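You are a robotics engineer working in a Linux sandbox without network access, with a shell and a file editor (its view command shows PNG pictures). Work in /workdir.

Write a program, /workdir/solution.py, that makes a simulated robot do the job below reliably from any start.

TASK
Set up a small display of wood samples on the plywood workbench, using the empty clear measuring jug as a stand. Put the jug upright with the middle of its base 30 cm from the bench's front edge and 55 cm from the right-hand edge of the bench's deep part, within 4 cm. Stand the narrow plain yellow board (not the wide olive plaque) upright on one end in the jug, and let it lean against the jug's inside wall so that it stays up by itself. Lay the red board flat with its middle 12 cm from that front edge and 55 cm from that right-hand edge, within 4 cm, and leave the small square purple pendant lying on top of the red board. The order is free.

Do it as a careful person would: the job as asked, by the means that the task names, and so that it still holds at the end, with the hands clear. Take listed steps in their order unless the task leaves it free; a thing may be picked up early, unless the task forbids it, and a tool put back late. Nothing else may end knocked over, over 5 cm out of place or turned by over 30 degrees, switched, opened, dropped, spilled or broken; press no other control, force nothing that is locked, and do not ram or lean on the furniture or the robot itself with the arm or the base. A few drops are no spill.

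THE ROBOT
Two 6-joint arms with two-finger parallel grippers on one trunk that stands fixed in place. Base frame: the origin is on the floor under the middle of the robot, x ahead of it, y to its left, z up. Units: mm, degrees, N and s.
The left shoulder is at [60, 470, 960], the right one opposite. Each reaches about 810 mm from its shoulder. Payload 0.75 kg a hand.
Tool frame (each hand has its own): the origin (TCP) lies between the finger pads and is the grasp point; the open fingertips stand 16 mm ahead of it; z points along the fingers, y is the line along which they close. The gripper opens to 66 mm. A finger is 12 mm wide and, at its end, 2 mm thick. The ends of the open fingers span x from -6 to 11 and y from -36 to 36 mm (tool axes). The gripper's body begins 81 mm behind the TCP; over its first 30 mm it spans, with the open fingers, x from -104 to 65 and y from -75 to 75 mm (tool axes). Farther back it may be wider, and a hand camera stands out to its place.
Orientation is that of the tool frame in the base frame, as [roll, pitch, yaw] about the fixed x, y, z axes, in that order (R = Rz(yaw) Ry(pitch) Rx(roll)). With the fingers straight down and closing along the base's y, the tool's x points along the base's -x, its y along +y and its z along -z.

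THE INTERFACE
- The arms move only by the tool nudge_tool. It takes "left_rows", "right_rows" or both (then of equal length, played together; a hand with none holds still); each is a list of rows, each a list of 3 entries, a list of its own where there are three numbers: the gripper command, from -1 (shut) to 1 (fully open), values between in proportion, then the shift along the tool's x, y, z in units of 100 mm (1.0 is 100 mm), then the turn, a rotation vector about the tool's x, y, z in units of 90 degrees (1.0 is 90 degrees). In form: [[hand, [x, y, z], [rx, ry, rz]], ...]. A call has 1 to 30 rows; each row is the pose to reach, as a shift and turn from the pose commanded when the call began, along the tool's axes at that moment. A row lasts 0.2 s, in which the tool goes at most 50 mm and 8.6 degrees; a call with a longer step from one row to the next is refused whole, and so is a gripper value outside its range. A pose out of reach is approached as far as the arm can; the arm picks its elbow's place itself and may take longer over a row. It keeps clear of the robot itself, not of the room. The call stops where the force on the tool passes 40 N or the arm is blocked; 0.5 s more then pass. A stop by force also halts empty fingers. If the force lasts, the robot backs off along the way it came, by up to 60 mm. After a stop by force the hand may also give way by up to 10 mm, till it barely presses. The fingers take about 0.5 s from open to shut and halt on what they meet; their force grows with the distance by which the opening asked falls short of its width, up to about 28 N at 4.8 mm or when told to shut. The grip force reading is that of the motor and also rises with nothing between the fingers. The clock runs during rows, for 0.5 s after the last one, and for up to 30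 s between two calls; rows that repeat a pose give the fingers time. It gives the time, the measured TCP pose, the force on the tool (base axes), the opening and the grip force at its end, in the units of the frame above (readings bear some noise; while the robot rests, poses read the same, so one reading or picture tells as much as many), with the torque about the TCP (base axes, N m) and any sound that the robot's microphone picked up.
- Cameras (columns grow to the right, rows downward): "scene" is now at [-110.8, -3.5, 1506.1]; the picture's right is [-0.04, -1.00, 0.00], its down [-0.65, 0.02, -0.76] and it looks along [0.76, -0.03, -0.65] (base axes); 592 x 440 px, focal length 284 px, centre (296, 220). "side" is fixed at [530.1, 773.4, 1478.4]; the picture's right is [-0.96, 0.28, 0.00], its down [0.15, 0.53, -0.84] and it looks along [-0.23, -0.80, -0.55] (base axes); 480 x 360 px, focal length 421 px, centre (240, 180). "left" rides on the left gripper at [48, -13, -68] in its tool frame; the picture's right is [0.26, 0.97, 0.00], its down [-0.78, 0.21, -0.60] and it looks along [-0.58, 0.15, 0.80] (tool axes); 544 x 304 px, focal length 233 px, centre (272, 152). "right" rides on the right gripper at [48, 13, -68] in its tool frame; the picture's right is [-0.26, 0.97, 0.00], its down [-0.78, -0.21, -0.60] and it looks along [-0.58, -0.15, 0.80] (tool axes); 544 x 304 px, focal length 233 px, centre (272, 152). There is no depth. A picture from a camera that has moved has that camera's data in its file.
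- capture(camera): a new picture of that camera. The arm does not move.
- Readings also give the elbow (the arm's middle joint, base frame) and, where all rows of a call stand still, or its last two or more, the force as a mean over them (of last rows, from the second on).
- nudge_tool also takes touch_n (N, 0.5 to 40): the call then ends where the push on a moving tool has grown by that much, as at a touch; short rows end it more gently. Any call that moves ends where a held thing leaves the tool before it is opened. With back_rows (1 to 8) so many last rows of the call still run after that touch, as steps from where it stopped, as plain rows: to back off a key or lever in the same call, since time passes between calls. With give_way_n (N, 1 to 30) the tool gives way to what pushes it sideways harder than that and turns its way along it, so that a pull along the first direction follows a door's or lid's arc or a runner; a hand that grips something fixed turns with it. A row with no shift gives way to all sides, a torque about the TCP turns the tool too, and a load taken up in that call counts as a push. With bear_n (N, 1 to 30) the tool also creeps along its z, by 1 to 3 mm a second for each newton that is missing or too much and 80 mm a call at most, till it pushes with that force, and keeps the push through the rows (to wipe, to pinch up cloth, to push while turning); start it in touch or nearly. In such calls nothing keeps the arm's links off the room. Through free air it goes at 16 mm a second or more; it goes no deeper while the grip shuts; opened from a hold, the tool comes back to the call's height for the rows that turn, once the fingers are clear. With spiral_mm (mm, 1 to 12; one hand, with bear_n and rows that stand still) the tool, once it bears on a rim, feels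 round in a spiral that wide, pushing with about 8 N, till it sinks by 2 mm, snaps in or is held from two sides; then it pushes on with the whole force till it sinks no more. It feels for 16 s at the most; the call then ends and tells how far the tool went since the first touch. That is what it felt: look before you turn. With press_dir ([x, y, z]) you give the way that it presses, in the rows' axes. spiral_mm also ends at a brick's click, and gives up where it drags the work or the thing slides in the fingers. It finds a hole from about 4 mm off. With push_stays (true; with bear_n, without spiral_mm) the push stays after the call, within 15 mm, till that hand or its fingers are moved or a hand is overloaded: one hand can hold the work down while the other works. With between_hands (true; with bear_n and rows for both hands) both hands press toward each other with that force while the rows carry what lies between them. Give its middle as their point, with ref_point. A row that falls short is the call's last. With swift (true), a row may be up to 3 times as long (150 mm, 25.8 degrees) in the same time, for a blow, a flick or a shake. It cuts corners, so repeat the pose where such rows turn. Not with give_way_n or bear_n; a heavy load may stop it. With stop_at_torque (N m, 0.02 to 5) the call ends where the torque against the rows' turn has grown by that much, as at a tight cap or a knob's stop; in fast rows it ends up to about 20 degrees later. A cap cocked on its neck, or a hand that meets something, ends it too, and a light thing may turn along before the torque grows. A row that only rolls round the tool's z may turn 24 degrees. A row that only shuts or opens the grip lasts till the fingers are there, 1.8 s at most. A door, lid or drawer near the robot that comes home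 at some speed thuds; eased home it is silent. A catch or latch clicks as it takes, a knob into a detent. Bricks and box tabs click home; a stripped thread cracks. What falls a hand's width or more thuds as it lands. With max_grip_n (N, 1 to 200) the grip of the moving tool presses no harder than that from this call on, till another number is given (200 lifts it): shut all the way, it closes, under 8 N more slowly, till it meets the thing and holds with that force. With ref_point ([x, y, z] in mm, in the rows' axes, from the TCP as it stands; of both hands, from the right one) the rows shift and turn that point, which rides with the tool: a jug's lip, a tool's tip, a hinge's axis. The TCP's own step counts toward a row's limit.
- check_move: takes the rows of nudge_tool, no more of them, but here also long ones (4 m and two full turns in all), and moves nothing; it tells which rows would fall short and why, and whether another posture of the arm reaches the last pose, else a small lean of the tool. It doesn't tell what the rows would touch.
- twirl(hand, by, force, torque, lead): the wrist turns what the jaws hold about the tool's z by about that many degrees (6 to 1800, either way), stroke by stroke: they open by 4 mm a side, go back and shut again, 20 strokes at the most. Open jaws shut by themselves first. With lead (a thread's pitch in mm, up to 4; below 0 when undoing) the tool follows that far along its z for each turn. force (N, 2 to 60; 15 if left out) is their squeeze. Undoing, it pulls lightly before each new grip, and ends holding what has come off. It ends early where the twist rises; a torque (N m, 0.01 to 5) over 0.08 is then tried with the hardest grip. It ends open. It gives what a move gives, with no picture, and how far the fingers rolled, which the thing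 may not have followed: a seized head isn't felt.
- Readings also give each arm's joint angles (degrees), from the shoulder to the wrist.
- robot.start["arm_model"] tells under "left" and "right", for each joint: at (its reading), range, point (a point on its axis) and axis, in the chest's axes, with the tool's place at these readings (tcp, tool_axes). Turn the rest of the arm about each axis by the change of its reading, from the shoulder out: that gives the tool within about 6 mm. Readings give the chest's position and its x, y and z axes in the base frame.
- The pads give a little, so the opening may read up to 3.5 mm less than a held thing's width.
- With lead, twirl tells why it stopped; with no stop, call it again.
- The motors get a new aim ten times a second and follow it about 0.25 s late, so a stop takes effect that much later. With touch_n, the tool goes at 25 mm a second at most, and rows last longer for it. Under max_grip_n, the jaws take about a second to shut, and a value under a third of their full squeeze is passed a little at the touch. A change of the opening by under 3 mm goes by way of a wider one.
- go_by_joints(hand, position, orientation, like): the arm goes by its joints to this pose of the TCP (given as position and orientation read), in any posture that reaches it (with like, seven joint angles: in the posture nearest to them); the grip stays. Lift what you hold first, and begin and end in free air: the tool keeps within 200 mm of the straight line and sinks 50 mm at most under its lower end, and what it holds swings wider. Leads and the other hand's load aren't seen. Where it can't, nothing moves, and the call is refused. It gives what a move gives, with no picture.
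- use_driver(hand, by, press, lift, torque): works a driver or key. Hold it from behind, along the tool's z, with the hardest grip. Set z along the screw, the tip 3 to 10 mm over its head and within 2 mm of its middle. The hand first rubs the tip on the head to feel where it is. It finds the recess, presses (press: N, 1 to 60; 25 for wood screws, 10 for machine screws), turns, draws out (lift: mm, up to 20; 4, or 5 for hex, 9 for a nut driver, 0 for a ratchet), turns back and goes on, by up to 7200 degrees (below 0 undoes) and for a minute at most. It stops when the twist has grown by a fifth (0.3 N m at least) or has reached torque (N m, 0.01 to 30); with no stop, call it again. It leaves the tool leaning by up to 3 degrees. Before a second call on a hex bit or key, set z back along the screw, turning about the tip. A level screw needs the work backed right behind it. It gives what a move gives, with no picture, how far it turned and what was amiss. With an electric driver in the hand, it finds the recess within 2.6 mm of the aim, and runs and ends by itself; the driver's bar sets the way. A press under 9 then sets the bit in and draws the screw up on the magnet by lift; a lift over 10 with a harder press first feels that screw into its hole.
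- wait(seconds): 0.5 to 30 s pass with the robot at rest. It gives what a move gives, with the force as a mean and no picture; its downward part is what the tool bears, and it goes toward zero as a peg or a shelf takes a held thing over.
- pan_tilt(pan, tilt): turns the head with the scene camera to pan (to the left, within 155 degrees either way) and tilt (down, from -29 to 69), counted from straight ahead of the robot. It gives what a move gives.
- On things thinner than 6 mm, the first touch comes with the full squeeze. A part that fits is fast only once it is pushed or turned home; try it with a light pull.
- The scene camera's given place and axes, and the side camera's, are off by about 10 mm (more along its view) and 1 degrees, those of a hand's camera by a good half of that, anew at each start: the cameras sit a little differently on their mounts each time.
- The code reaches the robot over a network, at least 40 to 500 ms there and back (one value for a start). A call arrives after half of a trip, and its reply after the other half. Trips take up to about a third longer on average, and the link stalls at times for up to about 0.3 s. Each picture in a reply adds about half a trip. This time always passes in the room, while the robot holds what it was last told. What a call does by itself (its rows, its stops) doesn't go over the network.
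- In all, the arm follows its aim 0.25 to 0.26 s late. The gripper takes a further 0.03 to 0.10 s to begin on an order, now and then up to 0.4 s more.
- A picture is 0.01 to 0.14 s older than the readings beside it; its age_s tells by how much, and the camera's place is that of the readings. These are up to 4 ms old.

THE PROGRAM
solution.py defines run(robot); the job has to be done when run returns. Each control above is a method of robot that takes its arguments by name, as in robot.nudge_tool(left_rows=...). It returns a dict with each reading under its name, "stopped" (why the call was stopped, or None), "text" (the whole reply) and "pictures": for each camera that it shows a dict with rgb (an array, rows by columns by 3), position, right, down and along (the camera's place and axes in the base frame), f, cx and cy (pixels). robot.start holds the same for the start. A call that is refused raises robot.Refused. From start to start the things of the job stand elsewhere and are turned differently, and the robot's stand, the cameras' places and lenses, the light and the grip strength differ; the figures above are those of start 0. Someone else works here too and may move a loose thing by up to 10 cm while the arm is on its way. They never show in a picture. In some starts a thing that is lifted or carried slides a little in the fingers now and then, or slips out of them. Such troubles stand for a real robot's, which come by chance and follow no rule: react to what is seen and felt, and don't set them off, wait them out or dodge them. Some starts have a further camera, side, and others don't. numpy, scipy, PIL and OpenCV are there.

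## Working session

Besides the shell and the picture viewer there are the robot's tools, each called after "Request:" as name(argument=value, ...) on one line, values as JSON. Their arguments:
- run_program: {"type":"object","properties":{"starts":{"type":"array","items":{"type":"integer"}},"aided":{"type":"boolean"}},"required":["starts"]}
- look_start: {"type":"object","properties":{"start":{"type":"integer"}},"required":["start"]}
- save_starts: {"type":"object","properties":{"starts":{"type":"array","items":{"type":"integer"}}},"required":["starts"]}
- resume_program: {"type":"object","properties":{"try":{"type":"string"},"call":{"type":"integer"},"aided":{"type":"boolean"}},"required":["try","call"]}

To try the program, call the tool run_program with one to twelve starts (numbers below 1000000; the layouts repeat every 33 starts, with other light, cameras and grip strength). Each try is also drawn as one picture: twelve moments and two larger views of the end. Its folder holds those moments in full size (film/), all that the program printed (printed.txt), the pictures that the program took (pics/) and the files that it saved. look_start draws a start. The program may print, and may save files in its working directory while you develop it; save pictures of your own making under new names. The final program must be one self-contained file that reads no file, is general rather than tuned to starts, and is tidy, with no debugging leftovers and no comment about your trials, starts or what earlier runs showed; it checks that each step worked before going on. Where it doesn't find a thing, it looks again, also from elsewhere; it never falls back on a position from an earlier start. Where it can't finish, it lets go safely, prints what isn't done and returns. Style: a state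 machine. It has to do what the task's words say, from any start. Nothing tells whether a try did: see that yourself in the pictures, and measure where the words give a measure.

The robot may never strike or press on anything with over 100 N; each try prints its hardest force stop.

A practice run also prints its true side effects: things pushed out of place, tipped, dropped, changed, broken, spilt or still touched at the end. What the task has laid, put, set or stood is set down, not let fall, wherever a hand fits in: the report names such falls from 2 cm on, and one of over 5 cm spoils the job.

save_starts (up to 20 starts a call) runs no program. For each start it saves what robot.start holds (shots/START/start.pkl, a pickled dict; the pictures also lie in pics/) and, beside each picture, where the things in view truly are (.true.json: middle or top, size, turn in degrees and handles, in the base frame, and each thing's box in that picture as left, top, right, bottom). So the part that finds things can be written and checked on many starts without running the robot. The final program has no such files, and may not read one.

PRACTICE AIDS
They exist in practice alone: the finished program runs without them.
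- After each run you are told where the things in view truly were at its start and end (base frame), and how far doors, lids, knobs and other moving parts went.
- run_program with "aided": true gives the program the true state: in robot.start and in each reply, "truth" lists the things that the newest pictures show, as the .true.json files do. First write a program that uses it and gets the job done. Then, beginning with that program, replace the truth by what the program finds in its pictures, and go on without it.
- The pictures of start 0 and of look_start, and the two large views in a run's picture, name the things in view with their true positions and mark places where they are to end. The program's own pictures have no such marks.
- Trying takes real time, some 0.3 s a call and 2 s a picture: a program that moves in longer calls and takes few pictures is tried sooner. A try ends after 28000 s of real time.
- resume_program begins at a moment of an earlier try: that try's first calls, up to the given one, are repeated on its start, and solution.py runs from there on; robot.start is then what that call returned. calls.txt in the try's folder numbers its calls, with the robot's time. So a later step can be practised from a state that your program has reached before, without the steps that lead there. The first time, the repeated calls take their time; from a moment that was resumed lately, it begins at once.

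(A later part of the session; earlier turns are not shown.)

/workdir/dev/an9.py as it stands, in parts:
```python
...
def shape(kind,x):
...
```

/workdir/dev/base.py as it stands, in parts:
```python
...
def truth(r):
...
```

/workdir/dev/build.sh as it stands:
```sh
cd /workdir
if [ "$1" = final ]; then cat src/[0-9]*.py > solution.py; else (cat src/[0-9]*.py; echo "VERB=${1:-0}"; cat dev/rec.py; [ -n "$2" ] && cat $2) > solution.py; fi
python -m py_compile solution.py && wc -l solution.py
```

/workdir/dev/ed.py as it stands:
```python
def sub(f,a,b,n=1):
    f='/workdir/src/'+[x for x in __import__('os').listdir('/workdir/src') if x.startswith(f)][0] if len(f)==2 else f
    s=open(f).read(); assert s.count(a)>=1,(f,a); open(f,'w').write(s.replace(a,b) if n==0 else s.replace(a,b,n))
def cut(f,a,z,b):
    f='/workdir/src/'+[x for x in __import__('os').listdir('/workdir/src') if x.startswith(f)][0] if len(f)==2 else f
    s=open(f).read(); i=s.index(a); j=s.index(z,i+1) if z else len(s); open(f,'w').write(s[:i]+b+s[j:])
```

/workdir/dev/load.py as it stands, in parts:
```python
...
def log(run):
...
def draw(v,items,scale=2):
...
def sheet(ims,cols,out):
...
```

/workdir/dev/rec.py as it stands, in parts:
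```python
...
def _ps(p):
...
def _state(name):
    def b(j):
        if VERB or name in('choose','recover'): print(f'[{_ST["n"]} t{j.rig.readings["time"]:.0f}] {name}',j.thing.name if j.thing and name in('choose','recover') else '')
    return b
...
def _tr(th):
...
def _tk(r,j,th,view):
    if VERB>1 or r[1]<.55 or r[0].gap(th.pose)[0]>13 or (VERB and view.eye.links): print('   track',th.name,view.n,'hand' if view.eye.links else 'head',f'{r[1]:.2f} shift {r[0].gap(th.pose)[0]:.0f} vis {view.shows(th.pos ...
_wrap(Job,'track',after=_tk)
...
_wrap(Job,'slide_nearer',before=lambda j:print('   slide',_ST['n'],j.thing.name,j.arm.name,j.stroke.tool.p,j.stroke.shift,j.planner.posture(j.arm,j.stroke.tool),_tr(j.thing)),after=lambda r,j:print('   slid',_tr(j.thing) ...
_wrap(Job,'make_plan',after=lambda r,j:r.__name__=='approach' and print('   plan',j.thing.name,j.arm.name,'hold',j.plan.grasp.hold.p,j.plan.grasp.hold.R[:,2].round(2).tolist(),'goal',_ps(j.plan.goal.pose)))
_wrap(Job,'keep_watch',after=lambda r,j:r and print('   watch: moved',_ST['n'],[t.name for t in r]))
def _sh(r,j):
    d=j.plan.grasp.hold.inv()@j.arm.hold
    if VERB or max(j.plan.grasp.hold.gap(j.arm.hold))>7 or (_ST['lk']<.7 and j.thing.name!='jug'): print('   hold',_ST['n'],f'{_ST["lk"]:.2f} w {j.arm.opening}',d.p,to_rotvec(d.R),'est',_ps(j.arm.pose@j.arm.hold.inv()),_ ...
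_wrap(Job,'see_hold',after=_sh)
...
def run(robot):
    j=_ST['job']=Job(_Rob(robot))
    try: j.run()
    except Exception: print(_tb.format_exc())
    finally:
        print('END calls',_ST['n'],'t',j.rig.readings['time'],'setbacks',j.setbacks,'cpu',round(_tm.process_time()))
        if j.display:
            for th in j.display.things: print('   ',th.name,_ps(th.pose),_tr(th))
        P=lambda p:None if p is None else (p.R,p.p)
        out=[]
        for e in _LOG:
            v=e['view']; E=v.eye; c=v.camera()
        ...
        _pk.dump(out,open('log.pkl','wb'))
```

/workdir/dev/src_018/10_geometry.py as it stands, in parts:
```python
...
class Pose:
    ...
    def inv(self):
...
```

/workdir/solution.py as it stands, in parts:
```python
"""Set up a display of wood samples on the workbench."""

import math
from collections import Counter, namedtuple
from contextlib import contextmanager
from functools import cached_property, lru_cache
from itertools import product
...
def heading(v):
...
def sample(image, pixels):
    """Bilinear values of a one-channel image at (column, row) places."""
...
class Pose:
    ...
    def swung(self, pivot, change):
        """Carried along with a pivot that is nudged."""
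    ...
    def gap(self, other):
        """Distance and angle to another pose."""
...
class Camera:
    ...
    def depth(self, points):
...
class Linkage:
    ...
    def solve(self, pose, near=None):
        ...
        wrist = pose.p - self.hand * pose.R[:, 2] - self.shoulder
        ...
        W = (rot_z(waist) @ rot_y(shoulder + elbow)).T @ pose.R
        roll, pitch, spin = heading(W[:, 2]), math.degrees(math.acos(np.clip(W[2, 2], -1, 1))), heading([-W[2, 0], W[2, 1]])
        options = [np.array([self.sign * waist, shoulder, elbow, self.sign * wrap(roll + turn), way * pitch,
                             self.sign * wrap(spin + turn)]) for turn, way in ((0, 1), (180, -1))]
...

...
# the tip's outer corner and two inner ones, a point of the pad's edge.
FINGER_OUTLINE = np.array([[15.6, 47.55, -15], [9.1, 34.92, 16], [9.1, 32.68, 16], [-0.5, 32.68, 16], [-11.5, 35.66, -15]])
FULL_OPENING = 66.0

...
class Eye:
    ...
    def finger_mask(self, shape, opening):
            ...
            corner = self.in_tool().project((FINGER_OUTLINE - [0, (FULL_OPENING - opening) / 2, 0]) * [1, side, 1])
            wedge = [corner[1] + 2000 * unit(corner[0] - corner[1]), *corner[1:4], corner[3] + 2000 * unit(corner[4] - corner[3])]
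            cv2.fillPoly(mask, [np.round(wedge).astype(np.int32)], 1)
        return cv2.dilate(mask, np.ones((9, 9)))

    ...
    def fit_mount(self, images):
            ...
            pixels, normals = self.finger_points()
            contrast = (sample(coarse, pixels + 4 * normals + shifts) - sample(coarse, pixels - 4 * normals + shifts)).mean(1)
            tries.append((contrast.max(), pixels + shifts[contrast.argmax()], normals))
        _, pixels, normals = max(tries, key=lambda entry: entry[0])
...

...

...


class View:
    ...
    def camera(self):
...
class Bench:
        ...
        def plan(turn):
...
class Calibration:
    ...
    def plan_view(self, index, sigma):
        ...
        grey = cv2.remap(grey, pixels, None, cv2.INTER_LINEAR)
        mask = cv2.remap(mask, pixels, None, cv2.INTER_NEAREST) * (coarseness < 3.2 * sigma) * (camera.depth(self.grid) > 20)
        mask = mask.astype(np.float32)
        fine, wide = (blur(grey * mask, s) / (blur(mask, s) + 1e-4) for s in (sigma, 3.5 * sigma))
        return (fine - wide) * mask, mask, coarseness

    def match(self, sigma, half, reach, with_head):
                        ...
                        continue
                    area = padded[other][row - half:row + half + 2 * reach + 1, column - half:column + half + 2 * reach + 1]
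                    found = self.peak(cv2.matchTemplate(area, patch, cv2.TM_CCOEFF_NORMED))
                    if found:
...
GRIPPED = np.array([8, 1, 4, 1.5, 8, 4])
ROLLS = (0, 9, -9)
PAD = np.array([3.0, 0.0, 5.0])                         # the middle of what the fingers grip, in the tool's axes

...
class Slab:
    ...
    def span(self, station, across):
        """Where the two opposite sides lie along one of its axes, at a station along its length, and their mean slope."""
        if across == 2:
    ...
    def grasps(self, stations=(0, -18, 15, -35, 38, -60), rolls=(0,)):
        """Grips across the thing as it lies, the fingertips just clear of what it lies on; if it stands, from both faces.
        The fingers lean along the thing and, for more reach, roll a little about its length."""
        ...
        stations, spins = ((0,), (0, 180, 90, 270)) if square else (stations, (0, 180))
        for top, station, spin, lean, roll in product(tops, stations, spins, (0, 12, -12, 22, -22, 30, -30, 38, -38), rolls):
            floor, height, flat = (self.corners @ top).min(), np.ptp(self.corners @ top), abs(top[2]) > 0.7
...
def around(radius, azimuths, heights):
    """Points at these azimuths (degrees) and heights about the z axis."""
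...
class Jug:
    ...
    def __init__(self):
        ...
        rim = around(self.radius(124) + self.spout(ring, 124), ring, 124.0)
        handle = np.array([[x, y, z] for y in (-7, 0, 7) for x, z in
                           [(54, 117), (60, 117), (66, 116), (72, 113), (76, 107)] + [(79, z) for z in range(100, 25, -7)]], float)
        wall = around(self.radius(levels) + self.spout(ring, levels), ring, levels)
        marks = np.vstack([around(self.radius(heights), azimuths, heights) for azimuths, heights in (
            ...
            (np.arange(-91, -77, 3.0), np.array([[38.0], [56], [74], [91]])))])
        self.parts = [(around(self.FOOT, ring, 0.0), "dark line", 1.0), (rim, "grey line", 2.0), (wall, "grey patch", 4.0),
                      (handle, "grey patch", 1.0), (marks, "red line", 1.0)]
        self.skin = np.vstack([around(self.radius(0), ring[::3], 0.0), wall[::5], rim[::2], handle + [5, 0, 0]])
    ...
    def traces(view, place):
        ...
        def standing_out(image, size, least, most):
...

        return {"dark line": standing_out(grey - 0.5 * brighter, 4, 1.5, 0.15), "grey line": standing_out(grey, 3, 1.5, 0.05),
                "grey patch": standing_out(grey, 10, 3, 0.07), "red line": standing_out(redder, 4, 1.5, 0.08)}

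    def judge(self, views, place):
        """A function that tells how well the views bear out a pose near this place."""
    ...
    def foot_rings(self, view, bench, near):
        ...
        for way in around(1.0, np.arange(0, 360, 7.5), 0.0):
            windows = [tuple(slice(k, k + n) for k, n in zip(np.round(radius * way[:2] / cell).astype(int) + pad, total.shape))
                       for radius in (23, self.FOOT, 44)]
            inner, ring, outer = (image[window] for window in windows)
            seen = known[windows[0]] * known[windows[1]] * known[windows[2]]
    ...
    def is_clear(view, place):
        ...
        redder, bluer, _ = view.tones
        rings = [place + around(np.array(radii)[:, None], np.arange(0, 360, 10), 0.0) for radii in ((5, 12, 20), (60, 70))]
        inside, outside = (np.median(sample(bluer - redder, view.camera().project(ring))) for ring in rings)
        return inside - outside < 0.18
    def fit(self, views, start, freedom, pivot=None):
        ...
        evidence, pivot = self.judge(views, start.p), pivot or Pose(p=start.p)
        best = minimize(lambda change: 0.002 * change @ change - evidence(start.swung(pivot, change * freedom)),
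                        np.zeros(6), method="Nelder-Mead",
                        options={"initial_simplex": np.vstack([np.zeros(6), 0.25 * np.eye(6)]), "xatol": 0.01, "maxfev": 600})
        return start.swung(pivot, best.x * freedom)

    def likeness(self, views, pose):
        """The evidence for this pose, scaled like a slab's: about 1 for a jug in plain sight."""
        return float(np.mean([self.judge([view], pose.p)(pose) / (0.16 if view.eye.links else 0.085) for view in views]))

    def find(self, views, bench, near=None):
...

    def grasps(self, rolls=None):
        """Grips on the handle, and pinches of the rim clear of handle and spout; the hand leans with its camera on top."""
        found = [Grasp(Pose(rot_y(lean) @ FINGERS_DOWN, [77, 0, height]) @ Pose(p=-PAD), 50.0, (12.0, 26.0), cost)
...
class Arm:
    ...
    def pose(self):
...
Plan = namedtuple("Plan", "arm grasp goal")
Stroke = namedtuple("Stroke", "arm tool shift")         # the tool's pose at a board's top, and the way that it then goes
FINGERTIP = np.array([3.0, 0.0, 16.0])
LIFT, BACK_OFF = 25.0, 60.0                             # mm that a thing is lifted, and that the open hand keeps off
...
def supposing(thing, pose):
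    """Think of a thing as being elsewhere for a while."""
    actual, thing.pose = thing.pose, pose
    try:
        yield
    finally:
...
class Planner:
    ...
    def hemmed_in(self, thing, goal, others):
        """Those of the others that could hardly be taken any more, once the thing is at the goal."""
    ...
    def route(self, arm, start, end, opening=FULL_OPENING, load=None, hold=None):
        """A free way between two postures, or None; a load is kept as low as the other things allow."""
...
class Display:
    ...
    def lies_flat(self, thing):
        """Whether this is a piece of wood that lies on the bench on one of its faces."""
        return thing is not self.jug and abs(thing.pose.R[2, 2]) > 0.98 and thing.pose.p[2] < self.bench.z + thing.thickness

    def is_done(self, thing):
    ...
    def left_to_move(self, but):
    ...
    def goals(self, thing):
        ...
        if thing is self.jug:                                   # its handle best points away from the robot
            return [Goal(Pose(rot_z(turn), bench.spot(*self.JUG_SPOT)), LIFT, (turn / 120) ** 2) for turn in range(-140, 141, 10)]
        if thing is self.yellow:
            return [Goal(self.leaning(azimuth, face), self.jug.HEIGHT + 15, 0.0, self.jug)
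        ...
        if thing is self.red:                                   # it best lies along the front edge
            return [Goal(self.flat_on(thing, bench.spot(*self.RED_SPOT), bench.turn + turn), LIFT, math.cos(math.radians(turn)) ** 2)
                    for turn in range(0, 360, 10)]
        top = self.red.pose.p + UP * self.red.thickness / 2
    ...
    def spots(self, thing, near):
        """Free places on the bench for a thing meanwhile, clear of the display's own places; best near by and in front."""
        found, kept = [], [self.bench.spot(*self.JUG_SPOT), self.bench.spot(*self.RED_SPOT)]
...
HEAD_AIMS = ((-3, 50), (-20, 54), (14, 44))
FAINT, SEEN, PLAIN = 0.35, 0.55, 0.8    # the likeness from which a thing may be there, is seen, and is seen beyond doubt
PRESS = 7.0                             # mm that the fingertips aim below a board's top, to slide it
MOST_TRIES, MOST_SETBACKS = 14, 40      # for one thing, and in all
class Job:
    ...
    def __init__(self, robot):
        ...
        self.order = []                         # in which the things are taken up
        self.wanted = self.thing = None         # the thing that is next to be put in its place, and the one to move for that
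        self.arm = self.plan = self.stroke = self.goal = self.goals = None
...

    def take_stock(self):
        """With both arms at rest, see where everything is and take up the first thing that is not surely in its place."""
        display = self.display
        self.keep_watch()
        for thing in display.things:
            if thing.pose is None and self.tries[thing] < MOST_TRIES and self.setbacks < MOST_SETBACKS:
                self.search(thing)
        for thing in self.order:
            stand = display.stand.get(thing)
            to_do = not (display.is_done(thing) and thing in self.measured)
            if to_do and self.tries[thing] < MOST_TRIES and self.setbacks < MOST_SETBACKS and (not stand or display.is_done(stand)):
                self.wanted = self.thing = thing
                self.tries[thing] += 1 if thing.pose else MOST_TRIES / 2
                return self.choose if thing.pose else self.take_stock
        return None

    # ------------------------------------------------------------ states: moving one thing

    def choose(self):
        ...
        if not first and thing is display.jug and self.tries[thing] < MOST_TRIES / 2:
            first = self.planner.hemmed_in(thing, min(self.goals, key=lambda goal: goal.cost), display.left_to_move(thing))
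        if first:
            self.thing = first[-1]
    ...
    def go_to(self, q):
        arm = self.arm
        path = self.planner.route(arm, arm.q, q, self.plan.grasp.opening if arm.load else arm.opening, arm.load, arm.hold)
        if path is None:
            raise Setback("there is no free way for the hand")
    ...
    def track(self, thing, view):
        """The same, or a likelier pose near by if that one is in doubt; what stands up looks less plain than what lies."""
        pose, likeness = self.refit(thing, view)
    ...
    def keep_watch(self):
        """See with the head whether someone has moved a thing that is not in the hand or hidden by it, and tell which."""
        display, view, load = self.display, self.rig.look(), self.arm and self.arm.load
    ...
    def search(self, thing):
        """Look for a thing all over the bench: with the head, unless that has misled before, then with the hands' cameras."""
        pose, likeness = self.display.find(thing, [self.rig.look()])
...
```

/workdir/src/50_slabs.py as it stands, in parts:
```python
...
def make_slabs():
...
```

```bash
cd /workdir; python - <<'E'
exec(open('dev/ed.py').read())
sub('20','''        roll, pitch, spin = heading(W[:, 2]), math.degrees(math.acos(np.clip(W[2, 2], -1, 1))), heading([-W[2, 0], W[2, 1]])
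''','''        roll, spin = heading(W[:, 2]), heading([-W[2, 0], W[2, 1]])
        pitch = math.degrees(math.acos(np.clip(W[2, 2], -1, 1)))
''')
sub('30','''[9.1, 32.68, 16], [-0.5, 32.68, 16], [-11.5''','''[9.1, 32.68, 16], [-0.5, 32.68, 16],
                           [-11.5''')
sub('30','''*corner[1:4], corner[3] + 2000''','''*corner[1:4],
                     corner[3] + 2000''')
sub('30','''            contrast = (sample(coarse, pixels + 4 * normals + shifts) - sample(coarse, pixels - 4 * normals + shifts)).mean(1)
''','''            outside, inside = (sample(coarse, pixels + shifts + by * normals).mean(1) for by in (4, -4))
            contrast = outside - inside
''')
sub('40','''        mask = cv2.remap(mask, pixels, None, cv2.INTER_NEAREST) * (coarseness < 3.2 * sigma) * (camera.depth(self.grid) > 20)
        mask = mask.astype(np.float32)
''','''        usable = (coarseness < 3.2 * sigma) & (camera.depth(self.grid) > 20)
        mask = (cv2.remap(mask, pixels, None, cv2.INTER_NEAREST) * usable).astype(np.float32)
''')
sub('40','''[row - half:row + half + 2 * reach + 1, column - half:''','''[row - half:row + half + 2 * reach + 1,
                                         column - half:''')
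sub('50','"""Where the two opposite sides lie along one of its axes, at a station along its length, and their mean slope."""','"""Where two opposite sides lie on one of its axes, at a station along its length, and their mean slope."""')
sub('50','"""Grips across the thing as it lies, the fingertips just clear of what it lies on; if it stands, from both faces.','"""Grips across the thing, the fingertips just clear of what it lies on; if it stands, from both faces.')
sub('50','product(tops, stations, spins, (0, 12, -12, 22, -22, 30, -30, 38, -38), rolls)','product(tops, stations, spins, LEANS, rolls)')
sub('50','ROLLS = (0, 9, -9)\n','LEANS, ROLLS = (0, 12, -12, 22, -22, 30, -30, 38, -38), (0, 9, -9)      # of the fingers in a grip, degrees\n')
sub('55','''        handle = np.array([[x, y, z] for y in (-7, 0, 7) for x, z in
                           [(54, 117), (60, 117), (66, 116), (72, 113), (76, 107)] + [(79, z) for z in range(100, 25, -7)]], float)
''','''        bow = [(54, 117), (60, 117), (66, 116), (72, 113), (76, 107)] + [(79, z) for z in range(100, 25, -7)]
        handle = np.array([[x, y, z] for y in (-7, 0, 7) for x, z in bow], float)
''')
sub('55','''(rim, "grey line", 2.0), (wall, "grey patch", 4.0),
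                      (handle,''','''(rim, "grey line", 2.0),
                      (wall, "grey patch", 4.0), (handle,''')
sub('55','''4, 1.5, 0.15), "grey line": standing_out(grey, 3, 1.5, 0.05),
                "grey patch": standing_out(grey, 10, 3, 0.07), "red line"''','''4, 1.5, 0.15),
                "grey line": standing_out(grey, 3, 1.5, 0.05),
                "grey patch": standing_out(grey, 10, 3, 0.07),
                "red line"''')
sub('55','''            windows = [tuple(slice(k, k + n) for k, n in zip(np.round(radius * way[:2] / cell).astype(int) + pad, total.shape))
                       for radius in (23, self.FOOT, 44)]
''','''            starts = np.round(np.outer((23, self.FOOT, 44), way[:2]) / cell).astype(int) + pad
            windows = [np.s_[row:row + total.shape[0], column:column + total.shape[1]] for row, column in starts]
''')
sub('55','''        rings = [place + around(np.array(radii)[:, None], np.arange(0, 360, 10), 0.0) for radii in ((5, 12, 20), (60, 70))]
''','''        rings = [place + around(np.c_[radii], np.arange(0, 360, 10), 0.0) for radii in ([5, 12, 20], [60, 70])]
''')
sub('55','''        best = minimize(lambda change: 0.002 * change @ change - evidence(start.swung(pivot, change * freedom)),
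                        np.zeros(6), method="Nelder-Mead",
                        options={"initial_simplex": np.vstack([np.zeros(6), 0.25 * np.eye(6)]), "xatol": 0.01, "maxfev": 600})
''','''        options = {"initial_simplex": np.vstack([np.zeros(6), 0.25 * np.eye(6)]), "xatol": 0.01, "maxfev": 600}
        best = minimize(lambda change: 0.002 * change @ change - evidence(start.swung(pivot, change * freedom)),
                        np.zeros(6), method="Nelder-Mead", options=options)
''')
sub('55','''        return float(np.mean([self.judge([view], pose.p)(pose) / (0.16 if view.eye.links else 0.085) for view in views]))
''','''        shares = [self.judge([view], pose.p)(pose) / (0.16 if view.eye.links else 0.085) for view in views]
        return float(np.mean(shares))
''')
sub('55','''    def grasps(self, rolls=None):
        """Grips on the handle, and pinches of the rim clear of handle and spout; the hand leans with its camera on top."""''','''    def grasps(self, **_):
        """Grips on the handle, and pinches of the rim clear of handle and spout; a leaning hand has its camera up."""''')
sub('70',"# the tool's pose at a board's top, and the way that it then goes","# the tool's pose at a board's top, and the way it then goes")
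sub('75','''        return thing is not self.jug and abs(thing.pose.R[2, 2]) > 0.98 and thing.pose.p[2] < self.bench.z + thing.thickness
''','''        pose = thing.pose
        return thing is not self.jug and abs(pose.R[2, 2]) > 0.98 and pose.p[2] < self.bench.z + thing.thickness
''')
sub('75','''LIFT, (turn / 120) ** 2) for turn in range(-140''','''LIFT, (turn / 120) ** 2)
                    for turn in range(-140''')
sub('75','''bench.turn + turn), LIFT, math.cos(math.radians(turn)) ** 2)
                    for turn in range(0, 360, 10)]''','''bench.turn + turn), LIFT,
                         math.cos(math.radians(turn)) ** 2) for turn in range(0, 360, 10)]''')
sub('75','"""Free places on the bench for a thing meanwhile, clear of the display\'s own places; best near by and in front."""','"""Free places for a thing meanwhile, clear of the display\'s own places; best near by and in front."""')
sub('80',"# the likeness from which a thing may be there, is seen, and is seen beyond doubt","# the likeness from which a thing may be there, is seen, is beyond doubt")
sub('80',"# the thing that is next to be put in its place, and the one to move for that","# the thing that is next to be put in place, and the one moved for that")
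cut('80','    def take_stock(self','    # ----','''    def take_stock(self):
        """With both arms at rest, see where everything is; take up the first thing that is not surely in its place."""
        display = self.display
        self.keep_watch()
        left = [thing for thing in self.order if self.tries[thing] < MOST_TRIES and self.setbacks < MOST_SETBACKS]
        for thing in display.things:
            if thing.pose is None and thing in left:
                self.search(thing)
        for thing in left:
            stand = display.stand.get(thing)
            if not (display.is_done(thing) and thing in self.measured) and (not stand or display.is_done(stand)):
                self.wanted = self.thing = thing
                self.tries[thing] += 1 if thing.pose else MOST_TRIES / 2
                return self.choose if thing.pose else self.take_stock
        return None

''')
sub('80','''            first = self.planner.hemmed_in(thing, min(self.goals, key=lambda goal: goal.cost), display.left_to_move(thing))
''','''            goal = min(self.goals, key=lambda goal: goal.cost)
            first = self.planner.hemmed_in(thing, goal, display.left_to_move(thing))
''')
sub('80','''        path = self.planner.route(arm, arm.q, q, self.plan.grasp.opening if arm.load else arm.opening, arm.load, arm.hold)
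''','''        opening = self.plan.grasp.opening if arm.load else arm.opening
        path = self.planner.route(arm, arm.q, q, opening, arm.load, arm.hold)
''')
sub('80','"""The same, or a likelier pose near by if that one is in doubt; what stands up looks less plain than what lies."""','"""As refit, or a likelier pose near by if in doubt; what stands up looks less plain than what lies."""')
sub('80','"""See with the head whether someone has moved a thing that is not in the hand or hidden by it, and tell which."""','"""See with the head which things have been moved, of those that are neither in the hand nor hidden by it."""')
sub('80','"""Look for a thing all over the bench: with the head, unless that has misled before, then with the hands\' cameras."""','"""Look for a thing all over the bench: with the head, unless that has misled before, then with the hands."""')
cut('00','"""Set up','\n\nimport math','''"""Set up a display of wood samples on the workbench.

The robot first calibrates its arms and cameras on the bench's grain and measures the bench's edges. The state
machine in Job then takes up one thing after the other: it measures it from near by, plans arm, grip and way, moves
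it, sets it down, and looks whether it is where it should be. Lengths are in mm, angles in degrees.
"""''')
E
bash dev/build.sh final; awk 'length>120{print FILENAME":"FNR":"$0}' src/*.py; head -22 solution.py; python - <<'E'
s=open('/workdir/dev/rec.py').read()
s=s.replace("if VERB or name in('choose','recover')","if VERB or name in('recover',)")
s=s.replace("""    if VERB>1 or r[1]<.55 or r[0].gap""","""    if VERB>1 or r[1]<.42 or r[0].gap""")
s=s.replace("print('   plan',j.thing.name,j.arm.name,'hold',j.plan.grasp.hold.p,j.plan.grasp.hold.R[:,2].round(2).tolist(),'goal',_ps(j.plan.goal.pose))","print(' ',_ST['n'],j.thing.name[:3],j.arm.name[0],j.plan.grasp.hold.p.round().astype(int).tolist(),'->',j.plan.goal.pose.p.round().astype(int).tolist())")
s=s.replace("""            for th in j.display.things: print('   ',th.name,_ps(th.pose),_tr(th))""","""            print('   ',' | '.join(_ps(th.pose).split(' up')[0] for th in j.display.things))""")
s=s.replace("max(j.plan.grasp.hold.gap(j.arm.hold))>7","max(j.plan.grasp.hold.gap(j.arm.hold))>12")
open('/workdir/dev/rec.py','w').write(s)
E
bash dev/build.sh 0; timeout 200 python dev/mc.py 'range(2,4)'
```

```text
1829 solution.py
"""Set up a display of wood samples on the workbench.

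The robot first calibrates its arms and cameras on the bench's grain and measures the bench's edges. The state
machine in Job then takes up one thing after the other: it measures it from near by, plans arm, grip and way, moves
it, sets it down, and looks whether it is where it should be. Lengths are in mm, angles in degrees.
"""

import math
from collections import Counter, namedtuple
from contextlib import contextmanager
from functools import cached_property, lru_cache
from itertools import product

import cv2
import numpy as np
from scipy.ndimage import map_coordinates
from scipy.optimize import least_squares, minimize
from scipy.spatial.transform import Rotation

BENCH_HEIGHT = 900.0

# ---------------------------------------------------------------- geometry
1918 solution.py
ok  2 pen jugL 2/0 yelR 3/4 redR 2/0 penL 0/0 8
ok  3 red jugL 4/1 yelR 1/4 redR 1/0 penL 1/0 5
```

Request:
run_program(starts=[42,43,44,45,46,47,48,49], aided=true)

```text
start 42: the program ran to its end; ended at 766 s after 332 calls; force stops 0; side effects: pendant tipped; picture: runs/023_start42/film.png
truly, at the start (base frame, mm): measuring jug middle [480.0, 56.0, 962.0], turned -90.0 degrees; workbench top [590.0, 62.0, 900.0], turned -90.0 degrees; yellow hardwood offcut middle [345.0, -131.0, 909.0], turned -103.0 degrees; red hardwood offcut middle [448.0, -359.0, 908.0], turned 61.0 degrees; purple pendant blank middle [374.0, 147.0, 904.0], turned -116.0 degrees; blue six-sided coaster middle [565.0, 430.0, 905.0], turned -75.0 degrees; round amber coaster middle [555.0, 635.0, 905.0], turned -20.0 degrees
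truly, at the end (base frame, mm): measuring jug middle [527.0, -50.0, 962.0], turned -89.0 degrees; workbench top [590.0, 62.0, 900.0], turned -90.0 degrees; yellow hardwood offcut middle [511.0, -31.0, 980.0], turned 34.0 degrees; red hardwood offcut middle [351.0, -39.0, 908.0], turned 92.0 degrees; purple pendant blank middle [349.0, -37.0, 920.0], turned 166.0 degrees; blue six-sided coaster middle [565.0, 430.0, 905.0], turned -75.0 degrees; round amber coaster middle [555.0, 635.0, 905.0], turned -20.0 degrees
truly, parts that move: blue scale tare button slides from 0 (shut) to 2 (open) mm: -0 at the start, -0 to -0 on the way, -0 at the end; pink scale power button slides from 0 (shut) to 2 (open) mm: -0 at the start, -0 to -0 on the way, -0 at the end
  85 jug r [83, 0, 103] -> [527, -41, 900]
  131 yel l [-65, -2, 7] -> [514, -36, 983]
  202 red r [2, -2, 12] -> [347, -40, 908]
  249 pen l [0, 5, 14] -> [348, -42, 920]
   STOP 270 stopped in row 13 (left hand): the held thing left the tool; the commanded pose is now the measured one [50.6, 25.6, 0.0, 76.0, 8.5, 63.8, 148.1]
carry: the left arm stopped in row 13 (left hand): the held thing left the tool; the commanded pose is now the measured one
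[271 t625] recover pendant
   track pendant 279 head 0.86 shift 52 vis 1.00 [380, 83, 904] yaw 72 TRUE [378.0, 87.0, 904.0] yaw 117.0 tilt 180
   watch: moved 279 ['pendant']
  283 pen l [0, -1, 17] -> [348, -42, 920]
The display is set up.
END calls 332 t 765.3 setbacks 1 cpu 160
    [526, -43, 900] yaw -91 | [511, -33, 979] yaw 31 | [348, -42, 908] yaw 90 | [349, -41, 920] yaw 30

start 43: the program ran to its end; ended at 713 s after 330 calls; force stops 0; side effects: none; picture: runs/023_start43/film.png
truly, at the start (base frame, mm): measuring jug middle [480.0, 56.0, 962.0], turned -90.0 degrees; workbench top [590.0, 63.0, 900.0], turned -90.0 degrees; yellow hardwood offcut middle [564.0, -246.0, 909.0], turned -83.0 degrees; red hardwood offcut middle [368.0, -236.0, 908.0], turned -58.0 degrees; purple pendant blank middle [322.0, 250.0, 904.0], turned 102.0 degrees; blue six-sided coaster middle [565.0, 430.0, 905.0], turned -75.0 degrees; round amber coaster middle [555.0, 635.0, 905.0], turned -20.0 degrees
truly, at the end (base frame, mm): measuring jug middle [531.0, -52.0, 962.0], turned -90.0 degrees; workbench top [590.0, 63.0, 900.0], turned -90.0 degrees; yellow hardwood offcut middle [534.0, -52.0, 979.0], turned 147.0 degrees; red hardwood offcut middle [353.0, -32.0, 908.0], turned -88.0 degrees; purple pendant blank middle [357.0, -32.0, 920.0], turned 89.0 degrees; blue six-sided coaster middle [565.0, 430.0, 905.0], turned -75.0 degrees; round amber coaster middle [555.0, 635.0, 905.0], turned -20.0 degrees
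truly, parts that move: blue scale tare button slides from 0 (shut) to 2 (open) mm: -0 at the start, -0 to -0 on the way, -0 at the end; pink scale power button slides from 0 (shut) to 2 (open) mm: -0 at the start, -0 to -0 on the way, -0 at the end
  86 jug r [83, 0, 103] -> [528, -32, 899]
  138 yel r [5, 0, 8] -> [361, -413, 908]
  182 yel r [-65, -2, 8] -> [526, -47, 982]
  240 red r [-2, -2, 12] -> [348, -33, 907]
  287 pen l [0, -1, 17] -> [348, -34, 919]
The display is set up.
END calls 330 t 712.8 setbacks 0 cpu 137
    [529, -34, 899] yaw -90 | [535, -47, 979] yaw 144 | [348, -34, 907] yaw -90 | [356, -28, 919] yaw 43

start 44: the program ran to its end; ended at 703 s after 343 calls; force stops 0; side effects: none; picture: runs/023_start44/film.png
truly, at the start (base frame, mm): measuring jug middle [480.0, 156.0, 962.0], turned -90.0 degrees; workbench top [590.0, 163.0, 900.0], turned -90.0 degrees; yellow hardwood offcut middle [328.0, -79.0, 909.0], turned 48.0 degrees; red hardwood offcut middle [448.0, -259.0, 908.0], turned -172.0 degrees; purple pendant blank middle [355.0, 222.0, 904.0], turned 56.0 degrees; blue six-sided coaster middle [565.0, 530.0, 905.0], turned -75.0 degrees; round amber coaster middle [555.0, 735.0, 905.0], turned -20.0 degrees
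truly, at the end (base frame, mm): measuring jug middle [538.0, 60.0, 962.0], turned -55.0 degrees; workbench top [590.0, 163.0, 900.0], turned -90.0 degrees; yellow hardwood offcut middle [519.0, 60.0, 980.0], turned 95.0 degrees; red hardwood offcut middle [347.0, 64.0, 908.0], turned -98.0 degrees; purple pendant blank middle [350.0, 65.0, 920.0], turned 46.0 degrees; blue six-sided coaster middle [565.0, 530.0, 905.0], turned -75.0 degrees; round amber coaster middle [555.0, 735.0, 905.0], turned -20.0 degrees
truly, parts that move: blue scale tare button slides from 0 (shut) to 2 (open) mm: -0 at the start, -0 to -0 on the way, -0 at the end; pink scale power button slides from 0 (shut) to 2 (open) mm: -0 at the start, -0 to -0 on the way, -0 at the end
  85 jug l [-9, -48, 116] -> [536, 62, 900]
   down 117 [ 0.9  3.3 -1. ] [3.6, -3.0, 6.8]
  135 yel r [-58, -2, 10] -> [525, 63, 983]
   hold 153 0.91 w 49.8 [ -3.6   0.3 -14.3] [ 0.4  0.2 -0.2] est [333, -79, 919] yaw 47 TRUE [326.0, -79.0, 920.0] yaw 48.0 tilt 0
   hold 157 0.94 w 49.8 [ -3.7   0.5 -14.7] [ 1.1  0.3 -0.4] est [334, -80, 934] yaw 48 TRUE [327.0, -80.0, 935.0] yaw 48.0 tilt 1
  177 yel r [-58, -2, 10] -> [525, 63, 983]
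  241 red r [14, -2, 13] -> [356, 62, 908]
  297 pen l [0, 3, 14] -> [356, 62, 920]
The display is set up.
END calls 343 t 702.8 setbacks 0 cpu 123
    [537, 70, 900] yaw -55 | [529, 55, 976] yaw 98 | [356, 62, 908] yaw -100 | [357, 64, 920] yaw 89

start 45: the program ran to its end; ended at 706 s after 296 calls; force stops 0; side effects: none; picture: runs/023_start45/film.png
truly, at the start (base frame, mm): measuring jug middle [480.0, 56.0, 962.0], turned -90.0 degrees; workbench top [590.0, 63.0, 900.0], turned -90.0 degrees; yellow hardwood offcut middle [354.0, -178.0, 909.0], turned -153.0 degrees; red hardwood offcut middle [415.0, -346.0, 908.0], turned -158.0 degrees; purple pendant blank middle [349.0, 186.0, 904.0], turned 47.0 degrees; blue six-sided coaster middle [565.0, 430.0, 905.0], turned -75.0 degrees; round amber coaster middle [555.0, 635.0, 905.0], turned -20.0 degrees
truly, at the end (base frame, mm): measuring jug middle [530.0, -53.0, 962.0], turned -90.0 degrees; workbench top [590.0, 63.0, 900.0], turned -90.0 degrees; yellow hardwood offcut middle [543.0, -40.0, 980.0], turned 171.0 degrees; red hardwood offcut middle [348.0, -40.0, 908.0], turned -88.0 degrees; purple pendant blank middle [350.0, -41.0, 920.0], turned 75.0 degrees; blue six-sided coaster middle [565.0, 430.0, 905.0], turned -75.0 degrees; round amber coaster middle [555.0, 635.0, 905.0], turned -20.0 degrees
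truly, parts that move: blue scale tare button slides from 0 (shut) to 2 (open) mm: -0 at the start, -0 to -0 on the way, -0 at the end; pink scale power button slides from 0 (shut) to 2 (open) mm: -0 at the start, -0 to -0 on the way, -0 at the end
  86 jug r [83, 0, 103] -> [528, -40, 900]
  139 yel r [-58, -2, 10] -> [540, -35, 983]
  198 red r [-2, -2, 12] -> [348, -40, 908]
  246 pen l [0, -1, 17] -> [349, -42, 920]
The display is set up.
END calls 296 t 705.0 setbacks 0 cpu 128
    [528, -42, 900] yaw -90 | [543, -41, 980] yaw 170 | [349, -42, 908] yaw -90 | [349, -43, 920] yaw 30

start 46: the program ran to its end; ended at 941 s after 391 calls; force stops 0; side effects: none; picture: runs/023_start46/film.png
truly, at the start (base frame, mm): measuring jug middle [480.0, 156.0, 962.0], turned -90.0 degrees; workbench top [590.0, 163.0, 900.0], turned -90.0 degrees; yellow hardwood offcut middle [336.0, -93.0, 909.0], turned -109.0 degrees; red hardwood offcut middle [479.0, -295.0, 908.0], turned 81.0 degrees; purple pendant blank middle [346.0, 315.0, 904.0], turned -1.0 degrees; blue six-sided coaster middle [565.0, 530.0, 905.0], turned -75.0 degrees; round amber coaster middle [555.0, 735.0, 905.0], turned -20.0 degrees
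truly, at the end (base frame, mm): measuring jug middle [540.0, 32.0, 962.0], turned -71.0 degrees; workbench top [590.0, 163.0, 900.0], turned -90.0 degrees; yellow hardwood offcut middle [520.0, 40.0, 979.0], turned 72.0 degrees; red hardwood offcut middle [350.0, 65.0, 908.0], turned 82.0 degrees; purple pendant blank middle [351.0, 65.0, 920.0], turned -46.0 degrees; blue six-sided coaster middle [565.0, 530.0, 905.0], turned -75.0 degrees; round amber coaster middle [555.0, 735.0, 905.0], turned -20.0 degrees
truly, parts that move: pink scale power button slides from 0 (shut) to 2 (open) mm: -0 at the start, -0 to -0 on the way, -0 at the end; blue scale tare button slides from 0 (shut) to 2 (open) mm: -0 at the start, -0 to -0 on the way, -0 at the end
  83 jug l [-9, -48, 116] -> [533, 67, 900]
   down 123 [-5.8 -2.1 10.5] [-12.5, 10.4, -1.6]
   track jug 130 head 0.67 shift 16 vis 1.00 [540, 49, 900] yaw -62 TRUE [535.0, 45.0, 900.0] yaw -71.0 tilt 0
   watch: moved 130 ['jug']
  143 yel l [-65, -2, 8] -> [526, 51, 983]
   hold 168 0.75 w 49.7 [16.8 -0.8  3.2] [-0.5  5.5 -0.7] est [528, 51, 1135] yaw 1 up [-0.95, -0.06, -0.3] TRUE [525.0, 45.0, 1108.0] yaw -1.0 tilt 107
carry: the yellow board cannot be set down as it is held
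[169 t457] recover yellow board
   hold 175 0.72 w 49.7 [15.8 -0.9  3.9] [-0.5  4.8 -0.2] est [362, 179, 934] yaw -150 TRUE [337.0, 162.0, 938.0] yaw -150.0 tilt 1
   track yellow board 190 head 0.92 shift 24 vis 1.00 [341, 163, 909] yaw -149 TRUE [337.0, 159.0, 909.0] yaw -150.0 tilt 0
   watch: moved 190 ['yellow board']
  194 yel l [-58, -2, 10] -> [552, 44, 983]
  258 red r [-23, -4, 10] -> [353, 66, 908]
  306 pen l [-3, 0, 14] -> [352, 69, 920]
   STOP 327 stopped in row 11 (left hand): the held thing left the tool; the commanded pose is now the measured one [37.9, 7.1, 0.0, 101.4, -2.1, 70.8, -111.9]
carry: the left arm stopped in row 11 (left hand): the held thing left the tool; the commanded pose is now the measured one
[328 t794] recover pendant
  340 pen l [0, 3, 14] -> [352, 69, 920]
The display is set up.
END calls 391 t 940.7 setbacks 2 cpu 154
    [540, 50, 900] yaw -70 | [527, 43, 978] yaw 74 | [352, 69, 908] yaw 81 | [353, 70, 920] yaw 88

start 47: the program ran to its end; ended at 614 s after 299 calls; force stops 0; side effects: none; picture: runs/023_start47/film.png
truly, at the start (base frame, mm): measuring jug middle [480.0, 56.0, 962.0], turned -90.0 degrees; workbench top [590.0, 62.0, 900.0], turned -90.0 degrees; yellow hardwood offcut middle [400.0, -146.0, 909.0], turned 84.0 degrees; red hardwood offcut middle [533.0, -359.0, 908.0], turned -159.0 degrees; purple pendant blank middle [286.0, 108.0, 904.0], turned -8.0 degrees; blue six-sided coaster middle [565.0, 430.0, 905.0], turned -75.0 degrees; round amber coaster middle [555.0, 635.0, 905.0], turned -20.0 degrees
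truly, at the end (base frame, mm): measuring jug middle [528.0, -48.0, 962.0], turned -89.0 degrees; workbench top [590.0, 62.0, 900.0], turned -90.0 degrees; yellow hardwood offcut middle [513.0, -39.0, 979.0], turned 66.0 degrees; red hardwood offcut middle [349.0, -33.0, 908.0], turned -88.0 degrees; purple pendant blank middle [351.0, -34.0, 920.0], turned -14.0 degrees; blue six-sided coaster middle [565.0, 430.0, 905.0], turned -75.0 degrees; round amber coaster middle [555.0, 635.0, 905.0], turned -20.0 degrees
truly, parts that move: blue scale tare button slides from 0 (shut) to 2 (open) mm: -0 at the start, -0 to -0 on the way, -0 at the end; pink scale power button slides from 0 (shut) to 2 (open) mm: -0 at the start, -0 to -0 on the way, -0 at the end
  84 jug r [83, 0, 103] -> [533, -38, 900]
  136 yel r [-64, -2, 9] -> [520, -37, 983]
  202 red r [-2, -2, 12] -> [353, -37, 908]
  253 pen l [0, -1, 17] -> [354, -37, 920]
The display is set up.
END calls 299 t 613.5 setbacks 0 cpu 119
    [534, -38, 900] yaw -91 | [519, -41, 979] yaw 60 | [354, -37, 908] yaw -91 | [358, -36, 920] yaw 30

start 48: the program ran to its end; ended at 782 s after 305 calls; force stops 0; side effects: none; picture: runs/023_start48/film.png
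truly, at the start (base frame, mm): measuring jug middle [480.0, 156.0, 962.0], turned -90.0 degrees; workbench top [590.0, 163.0, 900.0], turned -90.0 degrees; yellow hardwood offcut middle [520.0, -137.0, 909.0], turned 15.0 degrees; red hardwood offcut middle [364.0, -383.0, 908.0], turned -159.0 degrees; purple pendant blank middle [426.0, 319.0, 904.0], turned -95.0 degrees; blue six-sided coaster middle [565.0, 530.0, 905.0], turned -75.0 degrees; round amber coaster middle [555.0, 735.0, 905.0], turned -20.0 degrees
truly, at the end (base frame, mm): measuring jug middle [536.0, 56.0, 962.0], turned -56.0 degrees; workbench top [590.0, 163.0, 900.0], turned -90.0 degrees; yellow hardwood offcut middle [531.0, 52.0, 980.0], turned 134.0 degrees; red hardwood offcut middle [345.0, 64.0, 908.0], turned -108.0 degrees; purple pendant blank middle [346.0, 63.0, 920.0], turned -135.0 degrees; blue six-sided coaster middle [565.0, 530.0, 905.0], turned -75.0 degrees; round amber coaster middle [555.0, 735.0, 905.0], turned -20.0 degrees
truly, parts that move: pink scale power button slides from 0 (shut) to 2 (open) mm: -0 at the start, -0 to -0 on the way, -0 at the end; blue scale tare button slides from 0 (shut) to 2 (open) mm: -0 at the start, -0 to -0 on the way, -0 at the end
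  85 jug l [-9, -48, 116] -> [530, 62, 900]
  131 yel r [-65, -2, 8] -> [524, 55, 983]
   confirm FAIL 140 0.00 [522, -138, 909] yaw 14 TRUE [465.0, -68.0, 909.0] yaw 2.0 tilt 0
approach: the yellow board is no longer where it was
[140 t408] recover yellow board
   track yellow board 146 head 0.93 shift 88 vis 1.00 [468, -68, 909] yaw 2 TRUE [465.0, -68.0, 909.0] yaw 2.0 tilt 0
   watch: moved 146 ['yellow board']
  151 yel r [-59, -2, 11] -> [524, 55, 983]
   down 193 [3.9 0.3 0. ] [2.4, 0.9, 5.4]
  210 red r [14, -2, 13] -> [350, 62, 908]
  260 pen l [0, 3, 14] -> [350, 62, 920]
The display is set up.
END calls 305 t 781.6 setbacks 1 cpu 134
    [529, 68, 900] yaw -56 | [534, 51, 980] yaw 132 | [350, 62, 908] yaw -110 | [349, 63, 920] yaw -0

start 49: the program ran to its end; ended at 716 s after 339 calls; force stops 0; side effects: none; picture: runs/023_start49/film.png
truly, at the start (base frame, mm): measuring jug middle [530.0, 156.0, 962.0], turned -90.0 degrees; workbench top [640.0, 163.0, 900.0], turned -90.0 degrees; yellow hardwood offcut middle [402.0, -47.0, 909.0], turned 146.0 degrees; red hardwood offcut middle [498.0, -287.0, 908.0], turned 151.0 degrees; purple pendant blank middle [429.0, 301.0, 904.0], turned -130.0 degrees; blue six-sided coaster middle [615.0, 530.0, 905.0], turned -75.0 degrees
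truly, at the end (base frame, mm): measuring jug middle [586.0, 51.0, 962.0], turned -66.0 degrees; workbench top [640.0, 163.0, 900.0], turned -90.0 degrees; yellow hardwood offcut middle [564.0, 60.0, 980.0], turned 64.0 degrees; red hardwood offcut middle [392.0, 64.0, 908.0], turned -118.0 degrees; purple pendant blank middle [393.0, 61.0, 920.0], turned -150.0 degrees; blue six-sided coaster middle [615.0, 530.0, 905.0], turned -75.0 degrees
truly, parts that move: blue scale tare button slides from 0 (shut) to 2 (open) mm: -0 at the start, -0 to -0 on the way, -0 at the end; pink scale power button slides from 0 (shut) to 2 (open) mm: -0 at the start, -0 to -0 on the way, -0 at the end
  82 jug l [3, -49, 116] -> [582, 60, 899]
  129 yel l [20, 0, 8] -> [412, 170, 909]
  175 yel l [-64, -2, 9] -> [571, 62, 982]
  242 red r [0, -2, 13] -> [402, 60, 907]
  290 pen l [-4, 0, 14] -> [398, 61, 919]
The display is set up.
END calls 339 t 716.0 setbacks 0 cpu 144
    [585, 62, 899] yaw -66 | [570, 57, 979] yaw 56 | [398, 61, 907] yaw -120 | [398, 60, 919] yaw 74
```

```bash
cd /workdir; python - <<'E'
exec(open('/workdir/dev/load.py').read())
V=log('023_start46')[0]; Y,R,P=make_slabs(); ims=[]
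for n in V:
    v=V[n]
    if 155<n<180 and v.tool and v.e['load']:
        p=v.tool@v.hold.inv(); print(n,p.p,v.hold.p,v.truth['yellow']['centre'],v.truth['yellow']['tilt']); ims.append(draw(v,[(p(Y.skin),(0,255,0))],1))
V=log('023_start42')[0]
for n in V:
    v=V[n]
    if 244<n<335 and v.tool: print(n,v.e['load'],v.tool.p,v.truth['purple']['centre'],v.truth['purple']['tilt'])
for n in [n for n in V if 244<n<290 and V[n].tool][:6]: ims.append(draw(V[n],[],1))
sheet(ims,3,'/workdir/v/a.png')
E
```

```text
162 [343.2  -89.84 935.65] [-63.74  -3.06   5.69] [336.0, -92.0, 935.0] 0
168 [ 525.08   51.12 1117.08] [-63.64  -1.75   8.77] [525.0, 45.0, 1108.0] 107
175 [362.26 179.86 932.12] [-47.95  -1.08  11.43] [337.0, 162.0, 938.0] 1
248 None [ 342.92  158.85 1063.75] [374.0, 147.0, 904.0] 0
253 None [369.82 163.98 974.66] [374.0, 147.0, 904.0] 0
258 None [373.53 152.7  947.31] [374.0, 147.0, 904.0] 0
268 pendant [373.72 145.81 941.26] [373.0, 145.0, 925.0] 5
282 None [ 314.11  141.83 1040.72] [378.0, 87.0, 904.0] 180
286 None [385.05  97.47 976.1 ] [378.0, 87.0, 904.0] 180
291 None [382.31  88.38 950.5 ] [378.0, 87.0, 904.0] 180
301 pendant [379.53  81.23 946.45] [378.0, 86.0, 930.0] 180
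305 pendant [348.05 -41.39 962.14] [347.0, -38.0, 946.0] 180
328 None [ 285.49 -114.84 1063.7 ] [349.0, -37.0, 920.0] 180
```

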